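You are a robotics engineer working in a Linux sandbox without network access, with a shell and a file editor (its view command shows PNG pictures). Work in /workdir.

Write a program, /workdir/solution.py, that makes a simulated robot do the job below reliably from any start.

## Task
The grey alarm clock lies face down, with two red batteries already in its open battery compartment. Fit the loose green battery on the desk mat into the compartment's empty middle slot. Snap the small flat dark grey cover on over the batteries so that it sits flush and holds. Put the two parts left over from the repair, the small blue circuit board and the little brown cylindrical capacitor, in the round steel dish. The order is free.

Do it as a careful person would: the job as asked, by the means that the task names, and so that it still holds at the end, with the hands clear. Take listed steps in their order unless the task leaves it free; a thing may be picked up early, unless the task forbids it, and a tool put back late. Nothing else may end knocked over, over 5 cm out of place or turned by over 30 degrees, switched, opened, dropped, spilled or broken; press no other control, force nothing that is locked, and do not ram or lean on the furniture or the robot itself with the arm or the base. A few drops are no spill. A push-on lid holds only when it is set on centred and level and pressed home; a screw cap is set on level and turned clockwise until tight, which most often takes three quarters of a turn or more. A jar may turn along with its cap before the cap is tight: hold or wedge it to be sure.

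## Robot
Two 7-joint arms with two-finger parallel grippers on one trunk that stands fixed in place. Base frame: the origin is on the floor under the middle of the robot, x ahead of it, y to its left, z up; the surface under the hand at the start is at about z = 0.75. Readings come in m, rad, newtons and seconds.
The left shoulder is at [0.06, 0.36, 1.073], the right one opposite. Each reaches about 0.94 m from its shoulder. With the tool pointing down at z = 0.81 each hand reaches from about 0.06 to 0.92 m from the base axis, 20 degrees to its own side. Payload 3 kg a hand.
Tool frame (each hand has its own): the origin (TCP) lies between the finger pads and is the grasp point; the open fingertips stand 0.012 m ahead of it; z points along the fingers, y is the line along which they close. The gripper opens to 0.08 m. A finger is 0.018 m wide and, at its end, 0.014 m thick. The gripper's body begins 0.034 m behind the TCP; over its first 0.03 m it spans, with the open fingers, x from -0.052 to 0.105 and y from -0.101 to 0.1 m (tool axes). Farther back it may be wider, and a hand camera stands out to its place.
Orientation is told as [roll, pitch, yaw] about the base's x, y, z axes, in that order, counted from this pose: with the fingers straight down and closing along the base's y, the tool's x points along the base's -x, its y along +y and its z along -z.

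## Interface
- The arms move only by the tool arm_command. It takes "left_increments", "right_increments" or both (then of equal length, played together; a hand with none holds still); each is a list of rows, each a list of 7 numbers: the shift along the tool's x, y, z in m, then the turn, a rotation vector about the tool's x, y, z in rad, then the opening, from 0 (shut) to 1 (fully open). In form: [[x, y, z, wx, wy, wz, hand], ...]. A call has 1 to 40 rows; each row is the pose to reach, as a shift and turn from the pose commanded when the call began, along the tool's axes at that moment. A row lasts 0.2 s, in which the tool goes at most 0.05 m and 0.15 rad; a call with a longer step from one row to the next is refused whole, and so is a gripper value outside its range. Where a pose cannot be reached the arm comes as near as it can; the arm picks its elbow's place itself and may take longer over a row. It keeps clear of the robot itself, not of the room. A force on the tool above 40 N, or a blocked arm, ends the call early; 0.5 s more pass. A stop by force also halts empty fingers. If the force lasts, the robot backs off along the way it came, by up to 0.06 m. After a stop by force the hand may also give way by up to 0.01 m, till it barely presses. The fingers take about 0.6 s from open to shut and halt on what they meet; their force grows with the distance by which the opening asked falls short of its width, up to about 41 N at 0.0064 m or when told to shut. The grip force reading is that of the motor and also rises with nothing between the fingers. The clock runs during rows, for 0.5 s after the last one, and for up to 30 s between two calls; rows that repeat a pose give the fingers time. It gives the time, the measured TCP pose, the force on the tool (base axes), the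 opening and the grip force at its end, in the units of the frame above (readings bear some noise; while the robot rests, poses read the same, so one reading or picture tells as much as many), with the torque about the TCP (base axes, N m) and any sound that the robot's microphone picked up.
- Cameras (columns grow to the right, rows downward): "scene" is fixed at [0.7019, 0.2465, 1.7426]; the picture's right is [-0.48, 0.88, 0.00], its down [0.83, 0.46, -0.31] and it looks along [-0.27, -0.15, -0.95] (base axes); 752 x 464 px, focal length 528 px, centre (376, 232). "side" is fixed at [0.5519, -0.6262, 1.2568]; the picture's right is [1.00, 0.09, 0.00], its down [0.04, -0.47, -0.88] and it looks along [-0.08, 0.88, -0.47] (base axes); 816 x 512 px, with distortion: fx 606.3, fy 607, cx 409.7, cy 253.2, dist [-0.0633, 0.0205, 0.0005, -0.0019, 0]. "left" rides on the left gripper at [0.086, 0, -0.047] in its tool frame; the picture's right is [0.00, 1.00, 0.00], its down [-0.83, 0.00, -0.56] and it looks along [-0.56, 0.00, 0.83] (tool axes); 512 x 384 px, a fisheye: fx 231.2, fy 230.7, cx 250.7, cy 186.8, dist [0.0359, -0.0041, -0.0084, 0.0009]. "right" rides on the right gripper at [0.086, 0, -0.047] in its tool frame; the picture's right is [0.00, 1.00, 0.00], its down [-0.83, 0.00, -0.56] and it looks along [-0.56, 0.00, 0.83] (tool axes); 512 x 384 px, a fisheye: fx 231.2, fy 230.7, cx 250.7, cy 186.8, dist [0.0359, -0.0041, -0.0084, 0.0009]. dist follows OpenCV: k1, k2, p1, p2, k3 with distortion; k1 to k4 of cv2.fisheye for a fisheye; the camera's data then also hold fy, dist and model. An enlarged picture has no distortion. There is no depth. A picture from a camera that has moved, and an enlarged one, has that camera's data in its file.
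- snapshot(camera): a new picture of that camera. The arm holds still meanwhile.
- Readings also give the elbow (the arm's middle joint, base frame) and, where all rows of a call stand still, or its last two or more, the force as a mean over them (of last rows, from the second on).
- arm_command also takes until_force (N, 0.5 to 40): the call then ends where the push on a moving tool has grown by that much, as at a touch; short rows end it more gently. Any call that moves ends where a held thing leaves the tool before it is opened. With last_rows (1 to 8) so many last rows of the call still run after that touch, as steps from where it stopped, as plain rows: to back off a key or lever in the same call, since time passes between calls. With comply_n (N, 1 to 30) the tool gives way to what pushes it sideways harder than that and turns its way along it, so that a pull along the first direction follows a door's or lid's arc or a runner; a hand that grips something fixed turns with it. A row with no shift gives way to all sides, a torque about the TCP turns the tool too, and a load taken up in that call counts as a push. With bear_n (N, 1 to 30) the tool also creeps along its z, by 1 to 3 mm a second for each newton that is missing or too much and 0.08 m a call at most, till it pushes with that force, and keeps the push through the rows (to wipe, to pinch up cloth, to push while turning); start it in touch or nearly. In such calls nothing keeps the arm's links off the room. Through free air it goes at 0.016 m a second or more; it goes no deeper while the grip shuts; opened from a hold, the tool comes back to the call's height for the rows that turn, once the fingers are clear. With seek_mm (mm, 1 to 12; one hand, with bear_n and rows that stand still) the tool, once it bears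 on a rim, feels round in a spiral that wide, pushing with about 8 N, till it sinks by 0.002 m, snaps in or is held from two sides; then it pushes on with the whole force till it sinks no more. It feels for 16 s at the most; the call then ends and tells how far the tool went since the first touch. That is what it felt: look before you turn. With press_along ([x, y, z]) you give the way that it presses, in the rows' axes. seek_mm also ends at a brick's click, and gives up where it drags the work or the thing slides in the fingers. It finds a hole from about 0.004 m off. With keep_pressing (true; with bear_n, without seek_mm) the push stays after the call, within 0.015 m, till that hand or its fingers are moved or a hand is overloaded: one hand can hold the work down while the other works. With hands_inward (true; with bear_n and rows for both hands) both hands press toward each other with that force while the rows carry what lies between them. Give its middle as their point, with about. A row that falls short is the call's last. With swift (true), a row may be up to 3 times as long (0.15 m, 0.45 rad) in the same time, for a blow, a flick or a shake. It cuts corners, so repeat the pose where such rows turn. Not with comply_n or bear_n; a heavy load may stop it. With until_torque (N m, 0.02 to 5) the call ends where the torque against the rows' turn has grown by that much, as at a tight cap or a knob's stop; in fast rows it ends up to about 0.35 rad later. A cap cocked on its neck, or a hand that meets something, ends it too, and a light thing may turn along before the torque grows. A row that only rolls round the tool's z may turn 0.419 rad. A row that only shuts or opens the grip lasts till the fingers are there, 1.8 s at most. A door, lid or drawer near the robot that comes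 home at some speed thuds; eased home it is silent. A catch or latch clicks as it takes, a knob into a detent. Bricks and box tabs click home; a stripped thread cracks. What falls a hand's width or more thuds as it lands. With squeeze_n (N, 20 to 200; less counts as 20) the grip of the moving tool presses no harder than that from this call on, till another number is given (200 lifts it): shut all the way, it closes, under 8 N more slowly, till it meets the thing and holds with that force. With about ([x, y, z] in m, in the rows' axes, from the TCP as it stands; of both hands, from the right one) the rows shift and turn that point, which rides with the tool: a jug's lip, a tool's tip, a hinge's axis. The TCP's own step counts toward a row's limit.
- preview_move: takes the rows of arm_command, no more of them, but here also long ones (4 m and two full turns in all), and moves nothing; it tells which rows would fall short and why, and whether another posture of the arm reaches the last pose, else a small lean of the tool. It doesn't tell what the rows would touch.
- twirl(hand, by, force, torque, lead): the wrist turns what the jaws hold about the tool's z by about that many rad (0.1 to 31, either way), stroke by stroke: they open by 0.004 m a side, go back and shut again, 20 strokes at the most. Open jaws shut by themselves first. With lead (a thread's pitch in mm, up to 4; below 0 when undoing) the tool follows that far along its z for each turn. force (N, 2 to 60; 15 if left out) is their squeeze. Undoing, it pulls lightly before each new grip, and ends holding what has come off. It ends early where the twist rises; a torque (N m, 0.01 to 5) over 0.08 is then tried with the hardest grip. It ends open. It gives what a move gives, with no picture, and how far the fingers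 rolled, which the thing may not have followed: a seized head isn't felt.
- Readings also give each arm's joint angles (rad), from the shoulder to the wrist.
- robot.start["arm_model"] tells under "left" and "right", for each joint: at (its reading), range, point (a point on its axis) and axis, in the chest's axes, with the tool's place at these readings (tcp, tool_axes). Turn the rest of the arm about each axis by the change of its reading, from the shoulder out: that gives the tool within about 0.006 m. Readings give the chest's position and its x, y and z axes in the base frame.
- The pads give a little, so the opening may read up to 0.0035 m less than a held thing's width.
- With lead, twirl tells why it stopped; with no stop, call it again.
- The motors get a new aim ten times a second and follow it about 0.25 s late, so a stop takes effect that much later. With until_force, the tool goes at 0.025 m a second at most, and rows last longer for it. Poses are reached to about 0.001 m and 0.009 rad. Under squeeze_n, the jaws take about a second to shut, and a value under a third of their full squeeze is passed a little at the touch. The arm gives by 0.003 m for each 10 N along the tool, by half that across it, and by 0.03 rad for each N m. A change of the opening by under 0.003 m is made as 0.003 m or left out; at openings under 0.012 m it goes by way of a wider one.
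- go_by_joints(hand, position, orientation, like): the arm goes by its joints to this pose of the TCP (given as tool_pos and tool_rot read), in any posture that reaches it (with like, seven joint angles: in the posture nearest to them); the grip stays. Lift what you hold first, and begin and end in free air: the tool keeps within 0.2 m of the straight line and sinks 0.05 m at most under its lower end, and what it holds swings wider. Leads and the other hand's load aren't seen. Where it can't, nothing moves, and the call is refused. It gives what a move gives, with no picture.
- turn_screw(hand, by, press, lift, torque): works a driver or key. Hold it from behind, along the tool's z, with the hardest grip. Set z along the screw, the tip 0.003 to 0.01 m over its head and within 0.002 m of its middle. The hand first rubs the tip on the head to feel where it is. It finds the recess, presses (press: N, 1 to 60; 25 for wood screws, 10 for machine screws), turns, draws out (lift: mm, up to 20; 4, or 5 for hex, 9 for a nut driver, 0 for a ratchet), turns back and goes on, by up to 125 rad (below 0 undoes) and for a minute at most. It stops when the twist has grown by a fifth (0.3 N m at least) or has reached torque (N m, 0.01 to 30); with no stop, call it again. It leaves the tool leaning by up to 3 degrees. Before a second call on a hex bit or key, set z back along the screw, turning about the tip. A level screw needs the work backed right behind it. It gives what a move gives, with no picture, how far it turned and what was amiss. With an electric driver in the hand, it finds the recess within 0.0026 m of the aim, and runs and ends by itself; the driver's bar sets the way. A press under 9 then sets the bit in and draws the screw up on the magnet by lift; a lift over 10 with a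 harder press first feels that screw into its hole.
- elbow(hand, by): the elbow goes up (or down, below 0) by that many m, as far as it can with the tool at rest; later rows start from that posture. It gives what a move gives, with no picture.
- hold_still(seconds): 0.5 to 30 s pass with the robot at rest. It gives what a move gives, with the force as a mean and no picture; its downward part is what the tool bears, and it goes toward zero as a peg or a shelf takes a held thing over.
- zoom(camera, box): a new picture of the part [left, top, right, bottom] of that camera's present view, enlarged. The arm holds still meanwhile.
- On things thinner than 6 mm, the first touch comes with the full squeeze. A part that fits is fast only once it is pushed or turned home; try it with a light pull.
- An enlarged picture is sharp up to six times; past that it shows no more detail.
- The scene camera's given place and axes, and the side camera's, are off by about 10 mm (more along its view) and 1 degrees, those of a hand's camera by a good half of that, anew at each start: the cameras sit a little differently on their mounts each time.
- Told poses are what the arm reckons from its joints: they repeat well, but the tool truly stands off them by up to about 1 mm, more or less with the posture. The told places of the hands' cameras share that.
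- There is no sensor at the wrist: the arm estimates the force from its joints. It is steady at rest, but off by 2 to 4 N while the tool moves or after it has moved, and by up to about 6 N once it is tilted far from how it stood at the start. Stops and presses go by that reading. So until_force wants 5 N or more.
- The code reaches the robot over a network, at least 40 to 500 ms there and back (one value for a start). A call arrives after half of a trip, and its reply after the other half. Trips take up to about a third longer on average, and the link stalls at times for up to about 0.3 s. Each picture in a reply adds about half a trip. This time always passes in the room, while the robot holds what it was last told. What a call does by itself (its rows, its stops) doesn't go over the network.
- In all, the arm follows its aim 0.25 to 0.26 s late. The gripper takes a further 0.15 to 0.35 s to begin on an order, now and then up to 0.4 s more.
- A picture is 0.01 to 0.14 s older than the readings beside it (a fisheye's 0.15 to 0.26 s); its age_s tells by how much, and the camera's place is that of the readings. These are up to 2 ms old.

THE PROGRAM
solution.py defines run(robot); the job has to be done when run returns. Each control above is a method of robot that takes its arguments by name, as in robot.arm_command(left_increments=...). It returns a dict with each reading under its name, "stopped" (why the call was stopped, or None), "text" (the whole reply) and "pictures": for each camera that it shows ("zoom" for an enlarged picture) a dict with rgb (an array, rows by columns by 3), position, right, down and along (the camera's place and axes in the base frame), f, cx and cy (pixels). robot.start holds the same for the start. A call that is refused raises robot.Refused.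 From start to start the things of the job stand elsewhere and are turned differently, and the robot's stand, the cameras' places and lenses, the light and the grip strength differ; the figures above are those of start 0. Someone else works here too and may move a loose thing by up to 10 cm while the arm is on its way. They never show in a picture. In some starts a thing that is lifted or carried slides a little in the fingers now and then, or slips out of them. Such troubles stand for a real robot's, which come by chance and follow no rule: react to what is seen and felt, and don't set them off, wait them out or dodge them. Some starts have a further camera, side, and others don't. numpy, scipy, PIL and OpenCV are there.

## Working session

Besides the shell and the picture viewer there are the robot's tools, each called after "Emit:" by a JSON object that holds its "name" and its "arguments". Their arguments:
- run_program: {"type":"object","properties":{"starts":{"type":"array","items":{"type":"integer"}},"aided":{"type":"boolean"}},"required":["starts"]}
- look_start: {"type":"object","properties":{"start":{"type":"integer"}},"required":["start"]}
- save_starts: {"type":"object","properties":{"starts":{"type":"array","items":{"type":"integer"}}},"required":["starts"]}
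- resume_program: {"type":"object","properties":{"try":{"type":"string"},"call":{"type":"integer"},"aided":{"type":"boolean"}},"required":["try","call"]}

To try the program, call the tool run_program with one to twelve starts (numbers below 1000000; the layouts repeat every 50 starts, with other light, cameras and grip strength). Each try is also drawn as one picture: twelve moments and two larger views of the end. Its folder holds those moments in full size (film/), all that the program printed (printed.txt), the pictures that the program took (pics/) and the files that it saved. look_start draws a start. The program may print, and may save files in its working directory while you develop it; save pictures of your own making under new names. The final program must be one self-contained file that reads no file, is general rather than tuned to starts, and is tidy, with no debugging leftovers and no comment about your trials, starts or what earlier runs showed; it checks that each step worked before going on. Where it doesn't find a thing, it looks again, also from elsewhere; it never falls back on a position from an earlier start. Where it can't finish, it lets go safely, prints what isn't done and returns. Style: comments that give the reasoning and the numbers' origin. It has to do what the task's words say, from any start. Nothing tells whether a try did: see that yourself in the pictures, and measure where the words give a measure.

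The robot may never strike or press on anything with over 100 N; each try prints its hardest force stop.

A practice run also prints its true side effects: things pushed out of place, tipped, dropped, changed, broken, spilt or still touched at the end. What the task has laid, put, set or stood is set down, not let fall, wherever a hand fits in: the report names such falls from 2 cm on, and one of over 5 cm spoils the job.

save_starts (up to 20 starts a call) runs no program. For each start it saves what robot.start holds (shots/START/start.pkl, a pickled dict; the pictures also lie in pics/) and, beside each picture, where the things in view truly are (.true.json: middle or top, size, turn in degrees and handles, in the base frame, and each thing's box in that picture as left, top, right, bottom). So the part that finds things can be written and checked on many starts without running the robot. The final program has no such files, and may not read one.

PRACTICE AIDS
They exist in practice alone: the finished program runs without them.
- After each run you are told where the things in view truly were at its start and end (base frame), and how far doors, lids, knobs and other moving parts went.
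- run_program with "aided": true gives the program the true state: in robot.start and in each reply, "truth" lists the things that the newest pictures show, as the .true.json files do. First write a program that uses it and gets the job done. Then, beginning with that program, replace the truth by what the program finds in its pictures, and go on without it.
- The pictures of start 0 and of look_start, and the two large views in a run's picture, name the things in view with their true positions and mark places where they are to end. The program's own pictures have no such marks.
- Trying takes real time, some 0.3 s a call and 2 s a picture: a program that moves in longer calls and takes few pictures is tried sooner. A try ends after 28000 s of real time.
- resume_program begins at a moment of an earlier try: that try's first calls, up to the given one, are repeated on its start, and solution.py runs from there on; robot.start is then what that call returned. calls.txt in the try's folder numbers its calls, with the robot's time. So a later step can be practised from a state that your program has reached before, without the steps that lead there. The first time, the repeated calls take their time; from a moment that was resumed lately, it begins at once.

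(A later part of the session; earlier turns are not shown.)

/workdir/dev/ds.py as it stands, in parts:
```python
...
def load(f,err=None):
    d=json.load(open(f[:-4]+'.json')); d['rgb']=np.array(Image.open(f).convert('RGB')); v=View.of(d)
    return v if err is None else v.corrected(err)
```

```bash
cd /workdir; cat src/job.py
```

```text
# For each thing: its finder, the camera's distance and the picture's radius for a close look, the height
# at which it is seen, and for those that are lifted their length, width and height and the squeeze (N).
Kind = namedtuple("Kind", "name find distance radius z size squeeze", defaults=(None, 0))
CAPACITOR = Kind("capacitor", find_capacitor, 0.19, 0.06, MAT_Z, (*CAPACITOR_SIZE, 0.012), 20)
BOARD = Kind("circuit board", find_board, 0.19, 0.06, MAT_Z, (*BOARD_SIZE, 0.004), 20)
BATTERY = Kind("battery", find_battery, 0.19, 0.06, MAT_Z, (*BATTERY_SIZE, 0.0105), 40)
COVER = Kind("cover", find_cover, 0.17, 0.06, MAT_Z, (*COVER_SIZE, 0.005), 30)
DISH = Kind("dish", find_dish, 0.25, 0.115, MAT_Z)
COMPARTMENT = Kind("battery compartment", find_compartment, 0.13, 0.045, RIM_Z)
WIRES = 0.018    # the capacitor's, beyond its body

# Wide views from above these points take in all of the desk that the hand works on.
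STATIONS = {"left": ((0.58, 0.42), (0.58, 0.17), (0.50, -0.10)), "right": ((0.50, -0.13), (0.64, -0.08))}

Grasp = namedtuple("Grasp", "pos yaw opening plain")


def level_axes(yaw):
    return np.array([heading(yaw), heading(yaw + np.pi / 2)])


def footprint(thing, length, width):
    """Points all over a thing's outline on the desk."""
    grid = np.meshgrid(np.linspace(-length / 2, length / 2, 25), np.linspace(-width / 2, width / 2, 13))
    return thing.pos + np.stack(grid, axis=-1).reshape(-1, 2) @ level_axes(thing.yaw)


def grasps(kind, thing, shift):
    """Ways to take a thing: plainly across it at shift from its middle, else shifted, turned or end to end."""
    length, width, _ = kind.size
    turns = (0, 90, 20, -20, 35, -35)
    for turn, offset in [(0, shift)] + [(t, length * k) for t in turns for k in (0, 0.25, -0.25) if t != 90 or not k]:
        # Which end has the wires is not known, so an end-to-end grasp leaves room for them at both.
        body = footprint(thing, length + 2 * WIRES * (kind is CAPACITOR and turn == 90), width)
        pos, yaw = thing.pos + offset * heading(thing.yaw), thing.yaw + rad(turn)
        along, across = level_axes(yaw) @ (body - pos).T
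        across = across[np.abs(along) < 0.011]    # what lies between the fingers, which are 18 mm wide
        yield Grasp(pos + (across.max() + across.min()) / 2 * level_axes(yaw)[1], yaw,
                    np.ptp(across) + 0.006, (turn, offset) == (0, shift))


def room(grasp, obstacles):
    """How far the open fingers stay from obstacles, given as points and the fingers' thickness at their height."""
    gaps = [0.1]
    for points, thickness in obstacles:
        along, across = np.abs(level_axes(grasp.yaw) @ (points - grasp.pos).T)
        gaps.append(np.maximum(along - 0.0095, across - grasp.opening / 2 - thickness).min())
    return min(gaps)


class Worker(Hand):
    """A hand that finds things, picks them up and sets them down."""

    def __init__(self, robot, side, known):
        super().__init__(robot, side)
        self.known = known      # where each kind of thing was seen last, by either hand
        self.overview, self.ready, self.view = [], False, None
        self.load = None        # the kind of thing in the fingers
        self.taken = None       # the pose at which it was taken, and the opening that it then kept

    def park(self):
        self.rise(TRAVEL_Z)
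        self.move(np.array(PARK[self.side]), 0.0)

    def survey(self, shift=0.0, yaw=0.0):
        spots = [np.array([x + shift, y - shift, MAT_Z]) for x, y in STATIONS[self.side]]
        self.overview = [(self.look(spot, 0.38, 0.21, yaw), spot) for spot in spots]

    def sightings(self, kind, views):
        """The three best matches in wide views; close looks decide between them."""
        found = [thing for view, spot in views for thing in kind.find(view, spot, 0.25, 0.0008)]
        return sorted(found, key=lambda thing: -thing.score)[:3]

    def prepare(self):
        """Survey the desk, then measure the camera's mount over the open mat where the loose parts lie."""
        self.survey()
        parts = [thing.pos for kind in (BATTERY, BOARD, CAPACITOR)
                 for thing in self.sightings(kind, self.overview)[:1] if thing.score > 0.85]
        spots = [self.known["mat"]] if "mat" in self.known else [np.mean(parts, axis=0)] if parts else []
        for spot in spots + [spot for _, spot in self.overview]:
            spot = at_height(spot, MAT_Z)
            error = mount_error(self.calibration_views(spot), spot)
            if error is not None:
                self.error, self.ready, self.known["mat"] = error[:6], True, spot
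                self.overview = [(view.corrected(self.error), spot) for view, spot in self.overview]
                return
        raise Setback("the camera's mount could not be measured")

    def leads(self, kind):
        """Where to look for a thing: where it was, round there, then all over the desk from two more sides."""
        first = [self.known[kind]] if kind in self.known else self.sightings(kind, self.overview)
        for lead in first[:1]:
            yield lead
            spot = at_height(lead.pos, MAT_Z)
            yield from self.sightings(kind, [(self.look(spot, 0.30, 0.19, self.yaw), spot)])
        for shift, yaw in ((0.0, 0.0), (0.07, rad(-80)), (-0.07, rad(80))):
            self.survey(shift, yaw)
            yield from self.sightings(kind, self.overview)

    def best(self, kind, view, spot, reach=0.06, scale=0.0002):
        return max(kind.find(view, spot, reach, scale), key=lambda thing: thing.score, default=None)

    def close_look(self, kind, lead):
        """The thing near this lead, seen from straight above so that its height does not matter, or None."""
        for _ in range(3):
            spot = at_height(lead.pos, kind.z)
            yaw = wrap(lead.yaw, np.clip(self.yaw, *(self.easy_yaw(spot) + rad([-60, 60]))), np.pi)
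            self.view = self.look(spot, kind.distance, kind.radius, yaw)
            lead = self.best(kind, self.view, spot)
            if lead is None or np.linalg.norm((lead.pos - spot)[:2]) < 0.012:
                return lead
        return None

    def locate(self, kind):
        for lead in self.leads(kind):
            thing = self.close_look(kind, lead)
            if thing:
                self.known[kind] = thing
                return thing
        raise Setback(f"the {kind.name} is nowhere to be seen")

    def obstacles(self, kind, thing):
        """The other loose parts near the thing just located, and the dish's rim, where the fingers are thicker."""
        found = []
        if kind is not COVER:
            view, spot = self.picture(thing.pos, 0.10), at_height(thing.pos, MAT_Z)
            for other in {CAPACITOR, BOARD, BATTERY} - {kind}:
                for part in other.find(view, spot, 0.10, 0.0004):
                    found.append((footprint(part, *other.size[:2]), 0.015))
        if DISH in self.known:
            rim = self.known[DISH].pos + DISH_RADIUS * np.array([heading(a) for a in np.linspace(0, 2 * np.pi, 200)])
            found.append((rim, 0.0275))
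        return found

    def underside(self, kind, thing):
        """The height of what the thing just located lies on, from a second look at a slant."""
        above = self.view.position
        spot = at_height(thing.pos, MAT_Z + 0.015)
        view = self.look(spot, kind.distance, 0.075, self.yaw, rad(-6))
        other = self.best(kind, view, at_height(spot, MAT_Z))
        if other is None:
            return MAT_Z
        rays = np.array([thing.pos - above, view.position - other.pos]).T
        point = above + rays[:, 0] * np.linalg.lstsq(rays, view.position - above, rcond=None)[0][0]
        print('   height', kind.name, point, thing.pos)
        z = point[2] - kind.size[2] / 2
        return z if z > MAT_Z + 0.005 else MAT_Z

    def pick(self, kind, thing, shift=0.0, yaw_near=None):
        """Lift the thing just located; the grasp that was used."""
        obstacles = self.obstacles(kind, thing)
        floor = self.underside(kind, thing)
        ways = sorted(grasps(kind, thing, shift), key=lambda grasp: -min(room(grasp, obstacles), 0.002))
        for _ in range(4):
            grasp = ways.pop(0)
            print('   grasp', kind.name, grasp, room(grasp, obstacles), floor)
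            yaw = wrap(grasp.yaw, self.easy_yaw(grasp.pos) if yaw_near is None else yaw_near, np.pi)
            self.rise(TRAVEL_Z)
            self.move(at_height(grasp.pos, TRAVEL_Z), yaw, opening=grasp.opening, hold=2)
            self.settle(at_height(grasp.pos, max(CARRY_Z, floor + 0.025 + TIP)), yaw)
            # On the mat the fingertips feel for it; elsewhere they stop short of whatever lies below.
            height = self.touch(floor + TIP, 0.007 if floor == MAT_Z else 0.0)
            if height < floor + TIP + 0.004:
                break
            # Something unseen is in the way: go on with the grasps that are most unlike this one.
            ways.sort(key=lambda way: abs(wrap(way.yaw - grasp.yaw, period=np.pi)) < rad(10))
        else:
            raise Setback(f"the fingers find no room round the {kind.name}")
        self.move(at_height(grasp.pos, height + 0.0003))
        self.follow(self.pose, 0.0, squeeze_n=kind.squeeze)
        if self.width < kind.size[1] - 0.004:    # the pads give, so the reading may be 3.5 mm short
            self.set_opening(grasp.opening)
            raise Setback(f"the fingers missed the {kind.name}")
        self.load, self.taken = kind, np.r_[self.measured(), self.width]
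        self.rise(max(CARRY_Z, self.taken[2] + 0.015), step=0.02)
        return grasp._replace(plain=grasp.plain and floor == MAT_Z)

    def holding(self):
        return self.load is not None and self.width > self.taken[6] - 0.004

    def release(self, gap=0.006):
        """Open just enough to come clear, and go up."""
        if not self.holding():
            raise Setback(f"the {self.load.name} slipped out")
        self.known[self.load], self.load = Thing(self.pos, self.yaw, 1.0), None
        self.set_opening(max(self.width + gap, 0.0125))
        self.rise(self.pos[2] + 0.025, step=0.008)

    def let_go(self):
        """After a setback: what is still held goes back where it was taken from."""
        if self.holding():
            self.rise(CARRY_Z)
            self.move(at_height(self.taken, max(CARRY_Z, self.taken[2] + 0.015)), self.taken[3])
            self.touch(self.taken[2])
            self.release()
        elif self.load:
            self.known[self.load], self.load = Thing(self.pos, self.yaw, 1.0), None
        self.rise(TRAVEL_Z)


def in_dish(thing, dish):
    return np.linalg.norm((thing.pos - dish.pos)[:2]) < 0.052    # its floor is 115 mm across


def put_in_dish(hand, kind, offset):
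    """Set a part down on the dish's floor, offset from the middle so that both lie side by side."""
    dish = hand.locate(DISH)
    part = hand.locate(kind)
    if in_dish(part, dish):
        return
    hand.pick(kind, part, yaw_near=hand.easy_yaw(part.pos) - rad(60))
    for _ in range(3):
        # The gripper's long side and its camera are turned away from the jug beyond the mat's end.
        yaw = max(rad(-90), hand.easy_yaw(dish.pos) - TURN)
        spread = np.clip(0.035 - hand.width / 2, 0, abs(offset))
        hand.settle(at_height(dish.pos + np.sign(offset) * spread * heading(yaw + np.pi / 2), CARRY_Z), yaw, step=0.03)
        height = hand.touch(DISH_FLOOR_Z + TIP)
        print('   dish floor', height - TIP)
        if -0.004 < height - (DISH_FLOOR_Z + TIP) < 0.007 or not hand.holding():
            hand.release()
            if in_dish(hand.locate(kind), hand.locate(DISH)):
                return
            raise Setback(f"the {kind.name} is not in the dish")
        dish = hand.locate(DISH)
    raise Setback("the dish's floor was not where it was seen")


def along(slot, distance, z):
    """A point on the middle slot's axis, this far from its middle toward the spring."""
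    return at_height(slot.pos + distance * heading(slot.yaw), z)


def lay_battery(hand, slot):
    """Lay the battery into the slot, minus end down before the spring, plus end on the contact block."""
    for _ in range(3):
        battery = hand.locate(BATTERY)
        easy = hand.easy_yaw(battery.pos)
        way = 1 if abs(wrap(battery.yaw - easy)) < TURN else -1    # -1: the hand is turned half round
        if hand.pick(BATTERY, battery, 0.011, wrap(battery.yaw + np.pi * (way < 0), easy)).plain:
            break
        spot = hand.known["mat"]
        hand.move(at_height(spot, hand.pos[2]), hand.easy_yaw(spot), step=0.03)
        hand.touch(MAT_Z + TIP)
        hand.release()
    else:
        raise Setback("the battery could not be taken the right way")
    reach = (hand.taken[:3] - battery.pos) @ heading(battery.yaw) + BATTERY_SIZE[0] / 2
    minus_end = np.array([way * reach, 0, TIP + 0.0003 - BATTERY_SIZE[1] / 2])
    hand.picture(hand.pos + hand.axes @ [0.005, 0, 0.007], 0.04)

    yaw, pitch = wrap(slot.yaw + np.pi * (way > 0), hand.easy_yaw(slot.pos)), -way * rad(20)
    pos = along(slot, 0.017, RIM_Z - 0.0025) - tool_axes(yaw, pitch) @ minus_end
    hand.move(at_height(pos, CARRY_Z), yaw, step=0.03)
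    hand.picture(hand.pos + hand.axes @ [0.005, 0, 0.007], 0.04)
    hand.settle(pos + 0.015 * UP, yaw, pitch)
    hand.follow(np.r_[pos, yaw, pitch, 0], step=0.002, until_force=6)
    if hand.measured()[2] > pos[2] + 0.004:
        raise Setback("the battery did not go into the slot")
    hand.release(gap=0.004)


def battery_in_slot(hand):
    """The compartment, and whether the green battery lies along its middle with the plus end at the block."""
    slot = hand.locate(COMPARTMENT)
    for battery in find_battery(hand.view, at_height(slot.pos, RIM_Z - 0.01), 0.05, 0.0002):
        hand.known[BATTERY] = battery
        offset = level_axes(slot.yaw) @ (battery.pos - slot.pos)
        print('   battery', np.round(offset, 4), np.degrees(wrap(battery.yaw - slot.yaw - np.pi)))
        if -0.009 < offset[0] < 0.004 and abs(offset[1]) < 0.004 and abs(wrap(battery.yaw - slot.yaw - np.pi)) < rad(12):
            return slot, True
    return slot, False


def pinch(hand, slot, push):
    """Squeeze the battery against its spring so that the plus end drops off the block."""
    yaw = wrap(slot.yaw - np.pi / 2, hand.easy_yaw(slot.pos))

    def stance(width, roll, z=RIM_Z - push / STIFFNESS):
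        return np.r_[along(slot, 0.037, z) - tool_axes(yaw, 0, roll) @ [0, width / 2, TIP], yaw, 0, roll]

    above = stance(0.0695, -0.04, RIM_Z + 0.012)
    hand.move(above[:3] + 0.015 * UP, *above[3:], opening=0.0695)
    hand.settle(above[:3], *above[3:])
    hand.follow(stance(0.0695, -0.04), step=0.003, hold=1)
    for width, roll in ((0.066, -0.04), (0.0625, -0.04), (0.059, -0.04), (0.0555, -0.04), (0.0555, 0), (0.061, 0)):
        hand.follow(stance(width, roll), width, hold=3)
    hand.follow(stance(0.061, 0, RIM_Z + 0.02), step=0.008)


def press_battery(hand, slot):
    """Press on the plus end with shut fingers; True if they get down to the top of a seated battery."""
    yaw = wrap(slot.yaw - np.pi / 2, hand.easy_yaw(slot.pos))
    hand.move(along(slot, -0.009, RIM_Z + 0.03 + TIP), yaw, opening=0.0, hold=3)
    hand.settle(along(slot, -0.009, RIM_Z + 0.012 + TIP), yaw)
    height = hand.touch(RIM_Z - 0.003 + TIP) - TIP
    print('   press', height)
    hand.rise(RIM_Z + 0.02 + TIP, step=0.008)
    return height < RIM_Z - 0.001


def fit_battery(hand):
    slot, laid = battery_in_slot(hand)
    if not laid:
        lay_battery(hand, slot)
        slot, laid = battery_in_slot(hand)
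    for push in (11, 11, 13, 16, 20):
        if not laid:
            raise Setback("the battery does not lie in the slot")
        pinch(hand, slot, push)
        slot, laid = battery_in_slot(hand)
        if laid and press_battery(hand, slot):
            slot, laid = battery_in_slot(hand)
            if laid:
                return
    raise Setback("the battery would not go down")


def fit_cover(hand):
    slot = hand.known[COMPARTMENT]
    cover = hand.locate(COVER)
    grasp = hand.pick(COVER, cover)
    hand.picture(hand.pos + hand.axes @ [0.005, 0, 0.01], 0.05)
    turn = wrap(grasp.yaw, hand.taken[3], np.pi) - cover.yaw
    shift = (hand.taken[:3] - cover.pos) @ heading(grasp.yaw) * heading(grasp.yaw - cover.yaw + slot.yaw)
    yaw = wrap(slot.yaw + turn, hand.easy_yaw(slot.pos))
    hand.settle(at_height(slot.pos + shift, max(CARRY_Z, hand.pos[2])), yaw, step=0.03)
    hand.picture(hand.pos + hand.axes @ [0.005, 0, 0.01], 0.05)
    print('   cover touch', hand.touch(RIM_Z + 0.0015 + TIP) - TIP)
    hand.release()
    cover = hand.close_look(COVER._replace(z=RIM_Z - 0.02), slot)
    if cover:
        print('   cover', np.round(level_axes(slot.yaw) @ (cover.pos - slot.pos), 4), np.degrees(wrap(cover.yaw - slot.yaw)), cover.score, cover.pos[2])
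    yaw = wrap(slot.yaw - np.pi / 2, hand.easy_yaw(slot.pos))
    hand.move(along(slot, 0, RIM_Z + 0.03 + TIP), yaw, opening=0.0, hold=3)
    hand.settle(along(slot, 0, RIM_Z + 0.008 + TIP), yaw)
    before = hand.touch(RIM_Z + 0.003 + TIP)
    snapped = False
    for push in range(8, 42, 3):
        if not hand.follow(np.r_[along(slot, 0, before - push / STIFFNESS), yaw, 0, 0], step=0.002, hold=1):
            break
        if "snap" in str(hand.reply.get("heard")):
            snapped = True
            break
    print('   snap', snapped, push, hand.force, before - TIP, hand.tip_z)
    hand.follow(np.r_[along(slot, 0, RIM_Z + 0.008 + TIP), yaw, 0, 0], step=0.005)
    print('   after', hand.touch(RIM_Z + 0.0016 + TIP) - TIP)
    hand.rise(CARRY_Z + 0.02)
    hand.close_look(COVER._replace(z=RIM_Z - 0.02), slot)
    if not snapped:
        raise Setback("the cover did not snap")


def run(robot):
    known = {}
    left, right = Worker(robot, "left", known), Worker(robot, "right", known)
    steps = {"the capacitor is not in the dish": (right, lambda: put_in_dish(right, CAPACITOR, -0.026)),
             "the circuit board is not in the dish": (right, lambda: put_in_dish(right, BOARD, 0.018)),
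             "the battery is not fitted": (left, lambda: fit_battery(left)),
             "the cover is not on": (left, lambda: fit_cover(left))}
    busy = None
    for name, (hand, step) in steps.items():
        if busy is not hand:
            (left if hand is right else right).park()
            busy = hand
        for _ in range(3):
            try:
                if not hand.ready:
                    hand.prepare()
                step()
                print('DONE: not', name)
                break
            except Setback as setback:
                print('SETBACK', name, ':', setback)
                hand.let_go()
        else:
            if hand is left:
                break
    busy.park()
```

```bash
cd /workdir; cat src/see.py
```

```text
# The things, as measured in close-up pictures and by touch (metres).
RIM_Z = MAT_Z + 0.039          # the clock's back, round the compartment
DISH_Z = MAT_Z + 0.042         # the dish's rim
DISH_FLOOR_Z = MAT_Z + 0.014
DISH_RADIUS = 0.074
OPENING_SIZE = (0.052, 0.0348)
COVER_SIZE = (0.0568, 0.040)
BOARD_SIZE = (0.042, 0.032)
CAPACITOR_SIZE = (0.025, 0.012)    # without its wires
BATTERY_SIZE = (0.0445, 0.0105)
SLEEVE = 0.0345                # a battery's coloured part; the gold band and the nub follow it
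SLEEVE_OFFSET = 0.0046         # from the middle of that part to the middle of the battery

Thing = namedtuple("Thing", "pos yaw score")
Patch = namedtuple("Patch", "pos yaw length width fill")


def colours(rgb):
    """Masks by the ratios of the channels, which shade and exposure leave alone.

    The mat has red/green 0.85 to 1.05 and blue/green 1.0 to 1.25; each limit lies between that and
    the palest look of the thing it is for.
    """
    r, g, b = np.moveaxis(cv2.GaussianBlur(rgb.astype(np.float32), (0, 0), 0.8) + 3, -1, 0)
    return {"green": (g > 1.3 * r) & (g > 1.1 * b),
            "blue": (b > 1.7 * r) & (b > 1.36 * g),
            "brown": (r > 1.15 * g) & (r > 1.17 * b) & (r < 2.4 * g) & (b < 1.15 * g),
            "red": (r > 1.5 * g) & (r > 1.5 * b) & (r > 40),
            "deep red": (r > 2.4 * g) & (r > 2 * b),
            "gold": (r > 1.12 * b) & (g > 1.1 * b) & (r < 1.4 * g) & (r > 0.92 * g),
            "grey": (np.abs(np.log(r / g)) < 0.2) & (b > 0.85 * g) & (b < 1.4 * g)}


def disc(size, scale):
    return cv2.getStructuringElement(cv2.MORPH_ELLIPSE, (2 * round(size / scale / 2) + 1,) * 2)


def patches(plan, mask, gap):
    """Rectangles round a mask's parts, with specks removed and glints or print up to gap bridged."""
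    mask = cv2.morphologyEx((mask & plan.seen).astype(np.uint8), cv2.MORPH_OPEN, disc(0.0011, plan.scale))
    joined = cv2.morphologyEx(mask, cv2.MORPH_CLOSE, disc(gap, plan.scale))
    for contour in cv2.findContours(joined, cv2.RETR_EXTERNAL, cv2.CHAIN_APPROX_SIMPLE)[0]:
        middle, sides, angle = cv2.minAreaRect(contour)
        if min(sides) > 1:
            yield Patch(plan.point(middle), plan.yaw + rad(angle + 90 * (sides[1] > sides[0])),
                        (max(sides) + 1) * plan.scale, (min(sides) + 1) * plan.scale,
                        cv2.contourArea(contour) / np.prod(sides))


def cut_out(view, pos, yaw, along, across):
    """The picture within these ranges (metres from pos, along the heading yaw and across it)."""
    plan = Plan(view, pos, np.abs([along, across]).max(), 0.0004, yaw)
    (left, right), (top, bottom) = np.round(plan.middle + np.sort([along, across]) / plan.scale).astype(int)
    return plan.rgb[top:bottom + 1, left:right + 1]


def gold_heading(view, patch):
    """The heading of a battery's plus end and how much of the band there is gold."""
    ends = [patch.yaw, patch.yaw + np.pi]
    band = (patch.length / 2 + 0.002, patch.length / 2 + 0.006)
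    gold = [colours(cut_out(view, patch.pos, end, band, (-0.003, 0.003)))["gold"].mean() for end in ends]
    return ends[int(np.argmax(gold))], max(gold)


def likeness(size, true_size):
    """1 for the true size, less otherwise. What lies up on the clock looks up to a third larger."""
    return float(np.exp(-abs(np.log(size / true_size)))) if 0.85 < size / true_size < 1.42 else 0.0


def find_battery(view, centre, reach, scale):
    plan = Plan(view, centre + BATTERY_SIZE[1] / 2 * UP, reach, scale)
    for patch in patches(plan, colours(plan.rgb)["green"], 0.004):
        if likeness(patch.length, SLEEVE) and 0.17 < patch.width / patch.length < 0.42:
            yaw, gold = gold_heading(view, patch)
            if gold > 0.25:
                yield Thing(patch.pos + SLEEVE_OFFSET * heading(yaw), yaw, likeness(patch.length, SLEEVE))


def find_board(view, centre, reach, scale):
    plan = Plan(view, at_height(centre, MAT_Z + 0.002), reach, scale)
    for patch in patches(plan, colours(plan.rgb)["blue"], 0.004):
        score = likeness(patch.length, BOARD_SIZE[0]) * likeness(patch.width, BOARD_SIZE[1])
        if score and patch.fill > 0.6:
            yield Thing(patch.pos, patch.yaw, score)


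def find_capacitor(view, centre, reach, scale):
    length, width = CAPACITOR_SIZE
    plan = Plan(view, at_height(centre, MAT_Z + width / 2), reach, scale)
    for patch in patches(plan, colours(plan.rgb)["brown"], 0.008):
        if not (likeness(patch.length, length) and 0.14 < patch.width / patch.length < 0.8):
            continue
        # Its white stripe may hide the brown on one side, which is then the brighter side.
        edge = patch.width / 2
        sides = [np.median(cut_out(view, patch.pos, patch.yaw + turn, (-0.01, 0.01), (edge, edge + 0.002)))
                 for turn in (0, np.pi)]
        hidden = max(0.0, width - patch.width) * np.sign(sides[0] - sides[1])
        pos = patch.pos + hidden / 2 * heading(patch.yaw + np.pi / 2)
        body = cut_out(view, pos, patch.yaw, (-0.01, 0.01), (-0.0045, 0.0045))
        brown = colours(body)["brown"]
        if brown.mean() < 0.2:
            continue
        filled = (brown | (body.min(axis=2) > 1.8 * np.median(body[brown][:, 1]))).mean()
        # It lies on the mat or on steel, unlike the brown of the desk or the fringe of a red lead.
        around = colours(cut_out(view, pos, patch.yaw, (-0.025, 0.025), (-0.018, 0.018)))
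        score = likeness(patch.length, length) * filled * min(1.0, around["grey"].mean() / 0.8)
        if filled > 0.75 and score > 0.5 and around["deep red"].mean() < 0.04:
            yield Thing(pos, patch.yaw, score)


def slopes(plan, blur, limit):
    """Change of the log brightness per blur width, squashed to under 1 so that white lines count no more than rims."""
    shade = cv2.GaussianBlur(np.log(plan.rgb.mean(axis=2, dtype=np.float32) + 8), (0, 0), blur / plan.scale)
    inside = cv2.erode(plan.seen.astype(np.uint8), disc(6 * blur, plan.scale))
    steps = np.array(np.gradient(shade)[::-1]) * (blur / plan.scale)
    return steps / (np.hypot(*steps) + limit) * inside


def find_dish(view, centre, reach, scale):
    """Spun steel: its edges run round the middle at the rim, its glints straight out from it on the floor."""
    scale = max(scale, 0.001)
    x, y = np.meshgrid(*[np.arange(-0.08, 0.0801, scale)] * 2)
    radius, doubled = np.hypot(x, y), 2 * np.arctan2(y, x)

    def roundness(z, inner, outer, limit):
        plan = Plan(view, at_height(centre, z), reach + DISH_RADIUS, scale)
        dx, dy = slopes(plan, 0.0015, limit)
        band = (inner < radius) & (radius < outer)
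        return plan, (cv2.filter2D(dx * dx - dy * dy, -1, band * np.cos(doubled) / band.sum())
                      + cv2.filter2D(2 * dx * dy, -1, band * np.sin(doubled) / band.sum()))

    plan, rim = roundness(DISH_Z, DISH_RADIUS - 0.002, DISH_RADIUS + 0.002, 0.02)
    floor = -roundness(DISH_FLOOR_Z, 0.008, 0.045, 0.005)[1]
    _, best, _, place = cv2.minMaxLoc(np.sqrt(np.maximum(rim, 0) * np.maximum(floor, 0)))
    if best > 0.3:    # the dish rates 0.4 to 0.55, other things 0.22 at most
        yield Thing(plan.point(place), 0.0, best)


def best_rectangle(view, centre, size, reach, scale, yaws, rate):
    """The pose within reach of centre at which a rectangle of this size rates best.

    rate gets, for every place, the mean brightening outwards over each of the four sides and the
    mean unevenness inside.
    """
    best = Thing(centre, 0.0, -np.inf)
    length, width = np.array(size) / scale
    for yaw in yaws:
        plan = Plan(view, centre, reach + size[0] / 2 + 0.003, scale, yaw)
        along, across = slopes(plan, max(1.2 * scale, 0.0003), 0.03)
        ends, flanks = cv2.blur(along, (1, int(0.9 * width) | 1)), cv2.blur(across, (int(0.9 * length) | 1, 1))
        rough = cv2.blur(np.hypot(along, across), (int(0.8 * length) | 1, int(0.8 * width) | 1))
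        span = 2 * round(reach / scale) + 1

        def shifted(image, x, y):
            return cv2.getRectSubPix(image.astype(np.float32), (span, span), (plan.middle + x, plan.middle + y))

        sides = np.array([shifted(ends, length / 2, 0), -shifted(ends, -length / 2, 0),
                          shifted(flanks, 0, width / 2), -shifted(flanks, 0, -width / 2)])
        _, score, _, place = cv2.minMaxLoc(rate(sides, shifted(rough, 0, 0)))
        if score > best.score:
            best = Thing(plan.point(np.array(place) + plan.middle - (span - 1) / 2), yaw, score)
    return best


def find_cover(view, centre, reach, scale):
    """A plain rectangle with an edge on all four sides; its heading is that of the end with the tab."""
    def rate(sides, rough):
        return (np.abs(sides).min(axis=0) + np.abs(sides).mean(axis=0)) / 2 - rough

    def best(spot, heights, *search):
        ray = view.project(spot)
        return max((best_rectangle(view, view.on_plane(ray, z), COVER_SIZE, *search, rate) for z in heights),
                   key=lambda thing: thing.score)

    # It may lie anywhere from the mat up to the clock's back; each 5 % of the distance changes its size enough.
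    step = 0.05 * (view.position[2] - MAT_Z)
    heights = np.linspace(MAT_Z + 0.003, RIM_Z + 0.003, 1 + round(0.039 / step))
    cover = best(centre, heights, reach, 0.0012, rad(np.arange(0, 180, 5)))
    cover = best(cover.pos, cover.pos[2] + step * np.array([-0.5, -0.25, 0, 0.25, 0.5]), 0.003, max(scale, 0.0005),
                 cover.yaw + rad(np.arange(-4, 4.1, 1)))
    cover = best(cover.pos, [cover.pos[2]], 0.002, scale, cover.yaw + rad(np.arange(-1, 1.1, 0.5)))
    if cover.score > (0.15 if scale > 0.0005 else 0.25):    # a faint match will do for a closer look
        # Five ribs cross the end opposite the tab, 8 to 21 mm from the middle.
        def ribbing(yaw):
            profile = cut_out(view, cover.pos, yaw, (-0.020, -0.007), (-0.006, 0.006)).mean(axis=(0, 2))
            return np.abs(np.diff(profile, 2)).mean()

        yield cover._replace(yaw=max((cover.yaw, cover.yaw + np.pi), key=ribbing))


def find_compartment(view, centre, reach, scale):
    """The opening round two red batteries; its heading is from their gold ends to the middle spring."""
    plan = Plan(view, at_height(centre, RIM_Z - 0.006), reach, scale)
    reds = [patch for patch in patches(plan, colours(plan.rgb)["red"], 0.0035)
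            if 0.8 < patch.length / SLEEVE < 1.2 and 0.005 < patch.width < 0.014]
    for one, other in combinations(reds, 2):
        turn = wrap(other.yaw - one.yaw, period=np.pi)
        between = other.pos - one.pos
        if abs(turn) < rad(12) and abs(np.linalg.norm(between) - 0.023) < 0.005 \
                and abs(between @ heading(one.yaw)) < 0.005:
            yaw = max((gold_heading(view, red) for red in (one, other)), key=lambda end: end[1])[0]
            yaw = wrap(one.yaw + turn / 2, yaw + np.pi, np.pi)
            middle = at_height((one.pos + other.pos) / 2 - 0.004 * heading(yaw), RIM_Z)
            # The red ones lie loosely, so the exact pose comes from the rim, which is lighter than the well.
            yield best_rectangle(view, middle, OPENING_SIZE, 0.003, scale, yaw + rad(np.arange(-7, 7.1, 0.5)),
                                 lambda sides, rough: sides.mean(axis=0))
```

```bash
cd /workdir; cat dev/logwrap.py dev/lg.sh dev/mk.sh; for s in 2 34 49; do echo == $s; dev/lg.sh 023 $s 170; done
```

```text
_run = run
def run(robot):
    import traceback, time, inspect, builtins
    np.set_printoptions(suppress=True, precision=4, linewidth=200)
    F = open('log.txt', 'w'); T = {}; S = dict(n=0, pics=0, inhand={}, t=0, slot=None, ev=[])
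    def log(*a): builtins.print(*a, file=F); F.flush()
    globals()['print'] = lambda *a: log(f'[{S["n"]}]', *a)
    names = {'small battery': 'bat', 'capacitor': 'cap', 'salvaged circuit board': 'pcb', 'battery cover': 'cov', 'steel parts dish': 'dish', 'alarm clock': 'clock'}
    def merge(r, where):
        for t in r.get('truth', []):
            if t['name'] == 'centre clock battery slot': S['slot'] = np.array(t['top']), rad(t['yaw'])
        for t in r.get('truth', []):
            if t['name'] not in names: continue
            n = names[t['name']]; p = np.array(t['centre']); held = None
            if n == 'bat' and S['slot'] is not None:
                d = p - S['slot'][0]
                if abs(d @ heading(S['slot'][1])) < 0.008 and 0.007 < abs(d @ heading(S['slot'][1] + np.pi / 2)) < 0.016 and 0.78 < p[2] < 0.7865: continue
            if 'left_tool_pos' not in r:
                T.setdefault(n, t); continue
            for side in ('left', 'right'):
                if r[side + '_gripper_force'] > 8 and r[side + '_width'] > 0.003:
                    ro = r[side + '_tool_rot']; A = tool_axes(ro[2], ro[1], ro[0]); loc = A.T @ (p - r[side + '_tool_pos'])
                    if abs(loc[0]) < 0.025 and -0.005 < loc[2] < 0.0175 and abs(loc[1]) < 0.01 and n not in ('dish', 'clock'):
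                        held = np.r_[loc * 1000, np.degrees(wrap(rad(t['yaw']) - ro[2], 0, np.pi)), t['tilt'], np.degrees(ro[1]), r[side + '_width'] * 1000]
            if held is not None:
                old = S['inhand'].get(n)
                slid = old is not None and (np.abs(old[:3] - held[:3]).max() > 1.6 or abs(old[3] - held[3]) > 2.5)
                log(f'    [{S["n"]}] t{S["t"]:.1f} {"SLID" if slid else "held"} {n}', np.round(held, 1), t['centre'], t['foot_top_z'], where)
                if old is None or slid: S['inhand'][n] = held
                T[n] = t
            else:
                S['inhand'].pop(n, None)
                far = np.linalg.norm(np.array(T.setdefault(n, t)['centre']) - p)
                if far > 0.0025:
                    log(f'    [{S["n"]}] t{S["t"]:.1f} {"JUMP" if far > 0.012 else "now"} {n}', t['centre'], t['yaw'], t['tilt'], t['foot_top_z'], 'from', T[n]['centre'], where); T[n] = t
    class Px:
        start = robot.start
        Refused = robot.Refused
        def __getattr__(s, k):
            def f(**kw):
                r = getattr(robot, k)(**kw); S['n'] += 1; S['pics'] += k == 'zoom'; S['t'] = r.get('t', S['t'])
                fr = inspect.currentframe(); st = []
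                while fr: st.append(fr.f_code.co_name); fr = fr.f_back
                where = '<'.join(x for x in st[1:8] if x not in ('follow', 'run', '<lambda>', '<module>', 'move'))
                if k == 'zoom': log(f'      [{S["n"]}] pic {S["pics"]}', where, np.round(r['pictures']['zoom']['position'], 3))
                else:
                    side = 'left' if 'left_increments' in kw else 'right'
                    log(f'      [{S["n"]}] mv', where, side, r[side + '_tool_pos'], np.round(np.degrees(r[side + '_tool_rot']), 1), 'w', r[side + '_width'], 'gf', r[side + '_gripper_force'], 'F', r[side + '_ft_force'], 'stop' if r['stopped'] else '')
                merge(r, where)
                odd = [l[:260] for l in r['text'].split('\n') if k != 'zoom' and not l.startswith(('left', 'right', 't:', 'chest', 'truth')) and 'changed by as much' not in l]
                if odd: log(f'    [{S["n"]}] ODD', where, odd)
                return r
            return f
    merge(robot.start, 'start'); t0 = time.process_time()
    try: _run(Px())
    except Exception: log(traceback.format_exc()); builtins.print('CRASH')
    log('calls', S['n'], 'pics', S['pics'], 't', S['t'], 'cpu', round(time.process_time() - t0))
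#!/bin/sh
# short log of runs: lg.sh 023
for d in /workdir/runs/$1_start${2:-*}; do echo "== $(basename $d)"; grep -v '^      \|\] t[0-9.]* held\| now clock' $d/log.txt | cut -c1-${3:-190}; done
#!/bin/sh
# mk.sh [dev]
cd /workdir; cat src/head.py src/core.py src/see.py src/job.py > solution.py 2>/dev/null
[ "$1" = dev ] && cat dev/logwrap.py >> solution.py
python3 -c "import ast;ast.parse(open('solution.py').read())" && python3 -c "import solution" && rm -rf __pycache__
== 2
== 023_start2
[27]    height capacitor [ 0.6271 -0.0852  0.7651] [ 0.6273 -0.0852  0.759 ]
[27]    grasp capacitor Grasp(pos=array([ 0.6273, -0.0852,  0.759 ]), yaw=np.float64(2.49809150807632), opening=np.float64(0.06700000000000007), plain=False) 0.0074008777
    [36] t55.2 JUMP cap [0.621, -0.082, 0.759] 41.0 143 [0.751, 0.768] from [0.627, -0.085, 0.804] settle<put_in_dish
    [36] ODD settle<put_in_dish ['stopped in row 3 (right hand): the held thing left the tool; the commanded pose is now the measured one']
[36] SETBACK the capacitor is not in the dish : stopped in row 3 (right hand): the held thing left the tool; the commanded pose is now the measured one
[46]    height capacitor [ 0.6282 -0.0771  0.7648] [ 0.6284 -0.0771  0.759 ]
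[46]    grasp capacitor Grasp(pos=array([ 0.6284, -0.0771,  0.759 ]), yaw=np.float64(0.3697642047070708), opening=np.float64(0.025826815032572607), plain=False) 0.0035799
    [55] t84.5 SLID cap [  9.8   0.5  12.6  -0.1 135.   -0.1  11.2] [0.703, -0.093, 0.804] [0.796, 0.813] settle<put_in_dish
[58]    dish floor 0.7732
[66] DONE: not the capacitor is not in the dish
[73]    height circuit board [ 0.5909 -0.1909  0.7586] [ 0.591  -0.1908  0.755 ]
[73]    grasp circuit board Grasp(pos=array([ 0.591 , -0.1908,  0.755 ]), yaw=np.float64(1.3787483237382305), opening=np.float64(0.03800000000000011), plain=True) 0.03946
    [83] t134.5 SLID pcb [ 0.6 -0.1  9.  -0.2  0.   0.1 31. ] [0.748, -0.099, 0.808] [0.804, 0.812] settle<put_in_dish
[85]    dish floor 0.7679
[92] DONE: not the circuit board is not in the dish
[124]    height battery [ 0.6058 -0.0165  0.7616] [ 0.6057 -0.0164  0.7582]
[124]    grasp battery Grasp(pos=array([ 0.6086, -0.0271,  0.7582]), yaw=np.float64(4.978641057013154), opening=np.float64(0.016500000000000105), plain=True) 0.0278554799
    [139] t225.3 now bat [0.652, 0.221, 0.79] -96.0 16 [0.779, 0.801] from [0.652, 0.221, 0.796] set_opening<release<lay_battery<fit_battery
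[143]    battery [-0.0036  0.0002] -2.0377922058105864
    [151] t244.0 now bat [0.654, 0.227, 0.789] -96.0 14 [0.779, 0.8] from [0.652, 0.221, 0.79] pinch<fit_battery
    [153] t247.1 now bat [0.653, 0.224, 0.789] -96.0 12 [0.779, 0.798] from [0.654, 0.227, 0.789] pinch<fit_battery
    [154] t248.6 now bat [0.653, 0.228, 0.789] -96.0 11 [0.779, 0.798] from [0.653, 0.224, 0.789] pinch<fit_battery
[157]    battery [0.0001 0.0001] -2.844944000244148
[162]    press 0.7968999999999999
    [171] t276.0 now bat [0.654, 0.227, 0.786] -95.0 5 [0.779, 0.793] from [0.653, 0.228, 0.789] pinch<fit_battery
    [173] t279.1 now bat [0.654, 0.224, 0.786] -95.0 4 [0.779, 0.792] from [0.654, 0.227, 0.786] pinch<fit_battery
[177]    battery [ 0.     -0.0001] -0.9184989929199199
[181]    press 0.7894
[185]    battery [-0.0002 -0.0005] 0.05456542968749917
[185] DONE: not the battery is not fitted
[190]    grasp cover Grasp(pos=array([0.6498, 0.4195, 0.7519]), yaw=np.float64(1.5707963267948966), opening=np.float64(0.046000000000000034), plain=True) 0.1 0.753
[203]    cover touch 0.7938
    [217] ODD fit_cover<_run_code ['heard: snap']
[217]    snap True 20 [-1.1 -0.9 16.1] 0.7951 0.7937
[219]    after 0.7938999999999999
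[223] DONE: not the cover is not on
calls 224 pics 50 t 369.6 cpu 17
== 34
== 023_start34
[27]    height capacitor [ 0.5289 -0.0499  0.7662] [ 0.5289 -0.0499  0.759 ]
[27]    grasp capacitor Grasp(pos=array([ 0.5289, -0.0499,  0.759 ]), yaw=np.float64(1.0743736453822568), opening=np.float64(0.018000000000000092), plain=True) 0.02873208
[39]    dish floor 0.774
    [43] t61.2 SLID cap [ 8.4  0.2 14.5  0.2  0.  -0.4 11.2] [0.654, -0.145, 0.801] [0.795, 0.807] settle<put_in_dish
[46]    dish floor 0.7754
[53]    dish floor 0.7753
[56] SETBACK the capacitor is not in the dish : the dish's floor was not where it was seen
[69]    height capacitor [ 0.5288 -0.0497  0.7642] [ 0.5288 -0.0497  0.759 ]
[69]    grasp capacitor Grasp(pos=array([ 0.5288, -0.0497,  0.759 ]), yaw=np.float64(1.0909558844886624), opening=np.float64(0.0180000000000001), plain=True) 0.0287774168
[81]    dish floor 0.7723
[89] DONE: not the capacitor is not in the dish
[96]    height circuit board [ 0.5397 -0.2049  0.7591] [ 0.5397 -0.2049  0.755 ]
[96]    grasp circuit board Grasp(pos=array([ 0.5397, -0.2049,  0.755 ]), yaw=np.float64(0.8597291199504319), opening=np.float64(0.03800000000000008), plain=True) 0.04889
[108]    dish floor 0.7673
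[115] DONE: not the circuit board is not in the dish
[146]    height battery [ 0.5804 -0.1003  0.7581] [ 0.5804 -0.1003  0.7582]
[146]    grasp battery Grasp(pos=array([ 0.5804, -0.1003,  0.7582]), yaw=np.float64(4.8698058358372105), opening=np.float64(0.016500000000000112), plain=False) 0.00250034
[165]    height battery [ 0.5488 -0.0728  0.7614] [ 0.5488 -0.0728  0.7582]
[165]    grasp battery Grasp(pos=array([ 0.5493, -0.0838,  0.7582]), yaw=np.float64(4.7527710537541035), opening=np.float64(0.01650000000000009), plain=True) 0.0272226087
    [180] t280.0 now bat [0.602, 0.173, 0.79] -94.0 15 [0.779, 0.801] from [0.602, 0.173, 0.797] set_opening<release<lay_battery<fit_battery
[184]    battery [-0.0017 -0.0008] -0.14279174804687833
    [189] t292.8 now bat [0.603, 0.17, 0.79] -94.0 16 [0.779, 0.801] from [0.602, 0.173, 0.79] pinch<fit_battery
    [192] t296.9 now bat [0.604, 0.175, 0.79] -95.0 15 [0.779, 0.8] from [0.603, 0.17, 0.79] pinch<fit_battery
[198]    battery [-0.     -0.0005] -0.22111892700190258
[203]    press 0.797
    [210] t322.7 now bat [0.605, 0.173, 0.788] -95.0 10 [0.779, 0.797] from [0.604, 0.175, 0.79] pinch<fit_battery
    [212] t325.4 now bat [0.606, 0.177, 0.788] -95.0 10 [0.779, 0.797] from [0.605, 0.173, 0.788] pinch<fit_battery
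    [214] t328.2 now bat [0.605, 0.171, 0.786] -95.0 3 [0.779, 0.792] from [0.606, 0.177, 0.788] pinch<fit_battery
[218]    battery [-0.0002 -0.0007] 0.2643890380859567
[222]    press 0.7903
[226]    battery [-0.0003 -0.0006] -0.34272766113279096
[226] DONE: not the battery is not fitted
[231]    height cover [0.6004 0.3711 0.7504] [0.6004 0.371  0.7517]
[231]    grasp cover Grasp(pos=array([0.6004, 0.371 , 0.7517]), yaw=np.float64(1.5620696805349248), opening=np.float64(0.04600000000000008), plain=True) 0.1 0.753
    [245] t383.9 now bat [0.603, 0.171, 0.784] -95.0 0 [0.779, 0.789] from [0.605, 0.171, 0.786] touch<fit_cover
[245]    cover touch 0.7937
    [259] ODD fit_cover<_run_code ['heard: snap']
[259]    snap True 20 [-4.5  1.2 18.1] 0.7956 0.7938
[261]    after 0.7943
[265] DONE: not the cover is not on
calls 266 pics 55 t 414.1 cpu 17
== 49
== 023_start49
[27]    height capacitor [ 0.4857 -0.0625  0.7656] [ 0.4858 -0.0625  0.759 ]
[27]    grasp capacitor Grasp(pos=array([ 0.4836, -0.0566,  0.759 ]), yaw=np.float64(1.9195673319715771), opening=np.float64(0.01800000000000005), plain=False) 0.00294377
[40]    dish floor 0.7736
[48] DONE: not the capacitor is not in the dish
[55]    height circuit board [ 0.4828 -0.1207  0.7604] [ 0.4828 -0.1207  0.755 ]
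[55]    grasp circuit board Grasp(pos=array([ 0.4828, -0.1207,  0.755 ]), yaw=np.float64(3.045118844153346), opening=np.float64(0.03800000000000001), plain=True) 0.014606
    [58] t84.8 JUMP pcb [0.534, -0.112, 0.757] -9.0 0 [0.753, 0.761] from [0.483, -0.12, 0.757] settle<pick<put_in_dish
    [59] t85.6 JUMP pcb [0.575, -0.105, 0.757] -11.0 0 [0.753, 0.761] from [0.534, -0.112, 0.757] settle<pick<put_in_dish
[64] SETBACK the circuit board is not in the dish : the fingers missed the circuit board
[76]    height circuit board [ 0.5753 -0.1058  0.7596] [ 0.5753 -0.1058  0.755 ]
[76]    grasp circuit board Grasp(pos=array([ 0.5753, -0.1058,  0.755 ]), yaw=np.float64(2.9572682171685205), opening=np.float64(0.03800000000000002), plain=True) 0.02691
[88]    dish floor 0.7674
[95] DONE: not the circuit board is not in the dish
[126]    height battery [ 0.5182 -0.0591  0.7628] [ 0.5183 -0.0591  0.7582]
[126]    grasp battery Grasp(pos=array([ 0.5173, -0.0701,  0.7582]), yaw=np.float64(4.629247621155452), opening=np.float64(0.01650000000000009), plain=True) 0.06529744861
    [141] t210.3 now bat [0.602, 0.271, 0.79] -95.0 16 [0.779, 0.801] from [0.602, 0.272, 0.797] set_opening<release<lay_battery<fit_battery
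[145]    battery [-0.0036 -0.0007] -0.9873809814452952
    [152] t226.3 now bat [0.604, 0.276, 0.789] -95.0 15 [0.779, 0.8] from [0.602, 0.271, 0.79] pinch<fit_battery
[159]    battery [ 0.0002 -0.0002] -1.526847839355487
[164]    press 0.7968999999999999
    [171] t254.6 now bat [0.604, 0.275, 0.788] -95.0 9 [0.779, 0.797] from [0.604, 0.277, 0.79] pinch<fit_battery
    [173] t257.5 now bat [0.606, 0.278, 0.788] -95.0 8 [0.779, 0.796] from [0.604, 0.275, 0.788] pinch<fit_battery
    [174] t258.9 now bat [0.606, 0.28, 0.786] -95.0 5 [0.779, 0.794] from [0.606, 0.278, 0.788] pinch<fit_battery
    [176] t261.7 now bat [0.604, 0.278, 0.787] -95.0 5 [0.779, 0.794] from [0.606, 0.28, 0.786] pinch<fit_battery
[179]    battery [ 0.0002 -0.    ] -1.6571998596191413
    [183] t275.1 now bat [0.604, 0.278, 0.784] -93.0 1 [0.779, 0.789] from [0.604, 0.278, 0.787] touch<press_battery<fit_battery
[183]    press 0.7896
[187]    battery [-0.     -0.0007] 0.06227111816406323
[187] DONE: not the battery is not fitted
[192]    grasp cover Grasp(pos=array([0.6007, 0.4699, 0.7516]), yaw=np.float64(1.5707963267948966), opening=np.float64(0.046000000000000034), plain=True) 0.1 0.753
[205]    cover touch 0.7938999999999999
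    [219] ODD fit_cover<_run_code ['heard: snap']
[219]    snap True 20 [-3.9  2.1 17.9] 0.7954 0.7937
[221]    after 0.7942
[225] DONE: not the cover is not on
calls 226 pics 51 t 343.6 cpu 16
```

```bash
cd /workdir; cat tmp/d9.py | head -40; python3 - <<'E'
import pickle,numpy as np
T=pickle.load(open('tmp/alltruth.pkl','rb'))
print(type(T), len(T)); k=list(T)[0] if isinstance(T,dict) else 0
x=T[k]
for n,t in (x.items() if isinstance(x,dict) else enumerate(x)): print(n,t)
E
```

```text
import pickle,numpy as np
np.set_printoptions(suppress=True,precision=3,linewidth=200)
A=pickle.load(open('tmp/alltruth.pkl','rb'))
rad=np.radians
def u(a): return np.array([np.cos(a),np.sin(a)])
def ax(a): return np.array([u(a),u(a+np.pi/2)])
def outline(c,y,L,W):
    g=np.stack(np.meshgrid(np.linspace(-L/2,L/2,25),np.linspace(-W/2,W/2,13)),-1).reshape(-1,2)
    return c+g@ax(y)
def clear(c,y,op,obs):
    return min(np.maximum(np.abs((P-c)@u(y))-0.0095,np.abs((P-c)@u(y+np.pi/2))-op/2-th).min() for P,th in obs)
for s,T in A.items():
    o=np.array(T['centre clock battery slot']['top'][:2])
    G={n:[np.array(T[k]['centre'][:2]),np.radians(T[k]['yaw']),*T[k]['size'][:2]] for n,k in dict(cap='capacitor',pcb='salvaged circuit board',bat='small battery').items()}
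    full={n:outline(*g) for n,g in G.items()}
    G['cap'][0]=G['cap'][0]+0.009*u(G['cap'][1]); G['cap'][2]=0.025
    dish=np.array(T['steel parts dish']['centre'][:2]); rim=dish+0.075*u(np.linspace(0,7,300)).T
    t=np.linspace(0,7,300); m=np.stack([np.sign(np.cos(t))*np.abs(np.cos(t))**0.7*0.062,np.sign(np.sin(t))*np.abs(np.sin(t))**0.7*0.032],1)+o+[-0.056,-0.164]
    left=['cap','pcb','bat']; row=[]
    for n in list(left):
        left.remove(n); obs=[(rim,0.0265)]+[(full[k],0.015) for k in left]
        c,y,L,W=G[n]; own=outline(c,y,L,W); res=[]
        for sh,tn in [(0.011 if n=='bat' else 0,0)]+[(sh,tn) for tn in(0,20,-20,35,-35) for sh in (0,0.25*L,-0.25*L,0.38*L,-0.38*L)]+[(0,90)]:
            yy=y+rad(tn); cc=c+sh*u(y); loc=(own-cc)@ax(yy).T; v=loc[np.abs(loc[:,0])<0.011,1]
            cc=cc+(v.max()+v.min())/2*u(yy+np.pi/2); op=np.ptp(v)+0.006
            res.append((round(1000*clear(cc,yy,op,obs),1),round(1000*clear(cc,yy,op,[(m,0.017)]),1),round(sh*1000),tn))
        if min(res[0][:2])<3: print(s,n,'nominal',res[0][:2],'first ok',next((r for r in res if r[0]>=2.5),None),'best',max(res),'len',res[-1][:2])
<class 'dict'> 50
small battery {'name': 'small battery', 'centre': [0.48, 0.022, 0.758], 'size': [0.044, 0.01, 0.01], 'yaw': 84.0, 'tilt': 0, 'foot_top_z': [0.753, 0.763], 'box': [36, 72, 56, 86]}
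centre clock battery slot {'name': 'centre clock battery slot', 'top': [0.603, 0.275, 0.779], 'size': [0.047, 0.012], 'yaw': -95.0}
alarm clock {'name': 'alarm clock', 'centre': [0.605, 0.296, 0.772], 'size': [0.15, 0.07, 0.039], 'yaw': -95.0, 'tilt': 0, 'foot_top_z': [0.753, 0.792], 'box': [132, 99, 231, 156]}
salvaged circuit board {'name': 'salvaged circuit board', 'centre': [0.534, -0.113, 0.757], 'size': [0.042, 0.032, 0.008], 'yaw': 132.0, 'tilt': 0, 'foot_top_z': [0.753, 0.761], 'box': [10, 101, 25, 129]}
steel parts dish {'name': 'steel parts dish', 'centre': [0.702, -0.04, 0.774], 'size': [0.15, 0.146, 0.042], 'yaw': -86.0, 'tilt': 0, 'foot_top_z': [0.753, 0.795], 'box': [27, 152, 79, 215]}
capacitor {'name': 'capacitor', 'centre': [0.453, 0.037, 0.759], 'size': [0.043, 0.012, 0.012], 'yaw': -89.0, 'tilt': 0, 'foot_top_z': [0.753, 0.765], 'box': [38, 57, 56, 71]}
test lead plug {'name': 'test lead plug', 'centre': [0.485, 0.326, 0.787], 'size': [0.021, 0.009, 0.015], 'yaw': -5.0, 'tilt': 0, 'foot_top_z': [0.78, 0.795], 'box': [187, 40, 197, 58]}
range dial {'name': 'range dial', 'centre': [0.481, 0.375, 0.783], 'handles': [[0.481, 0.375, 0.786]], 'moves': 'turns', 'axis': [0.0, 0.0, -1.0], 'pivot': [0.481, 0.375, 0.779], 'now': 135.0, 'shut_open': [0.0, 270.0], 'box': [214, 32, 241, 57]}
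space key {'name': 'space key', 'centre': [0.667, 0.375, 0.782], 'moves': 'slides', 'axis': [0.0, 0.0, -1.0], 'now': -0.0, 'shut_open': [0.0, 0.004], 'box': [197, 158, 270, 171]}
alt key {'name': 'alt key', 'centre': [0.669, 0.447, 0.782], 'moves': 'slides', 'axis': [0.0, 0.0, -1.0], 'now': -0.0, 'shut_open': [0.0, 0.004], 'box': [270, 159, 283, 171]}
v key {'name': 'v key', 'centre': [0.687, 0.396, 0.782], 'moves': 'slides', 'axis': [0.0, 0.0, -1.0], 'now': -0.0, 'shut_open': [0.0, 0.004], 'box': [241, 170, 251, 179]}
c key {'name': 'c key', 'centre': [0.688, 0.415, 0.782], 'moves': 'slides', 'axis': [0.0, 0.0, -1.0], 'now': -0.0, 'shut_open': [0.0, 0.004], 'box': [252, 170, 262, 180]}
sys key {'name': 'sys key', 'centre': [0.67, 0.47, 0.782], 'moves': 'slides', 'axis': [0.0, 0.0, -1.0], 'now': -0.0, 'shut_open': [0.0, 0.004], 'box': [283, 159, 297, 171]}
menu mouse button {'name': 'menu mouse button', 'centre': [0.585, 0.094, 0.775], 'moves': 'slides', 'axis': [0.0, 0.0, -1.0], 'now': -0.0, 'shut_open': [0.0, 0.001], 'box': [67, 110, 94, 140]}
b key {'name': 'b key', 'centre': [0.686, 0.377, 0.782], 'moves': 'slides', 'axis': [0.0, 0.0, -1.0], 'now': -0.0, 'shut_open': [0.0, 0.004], 'box': [229, 169, 239, 179]}
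```

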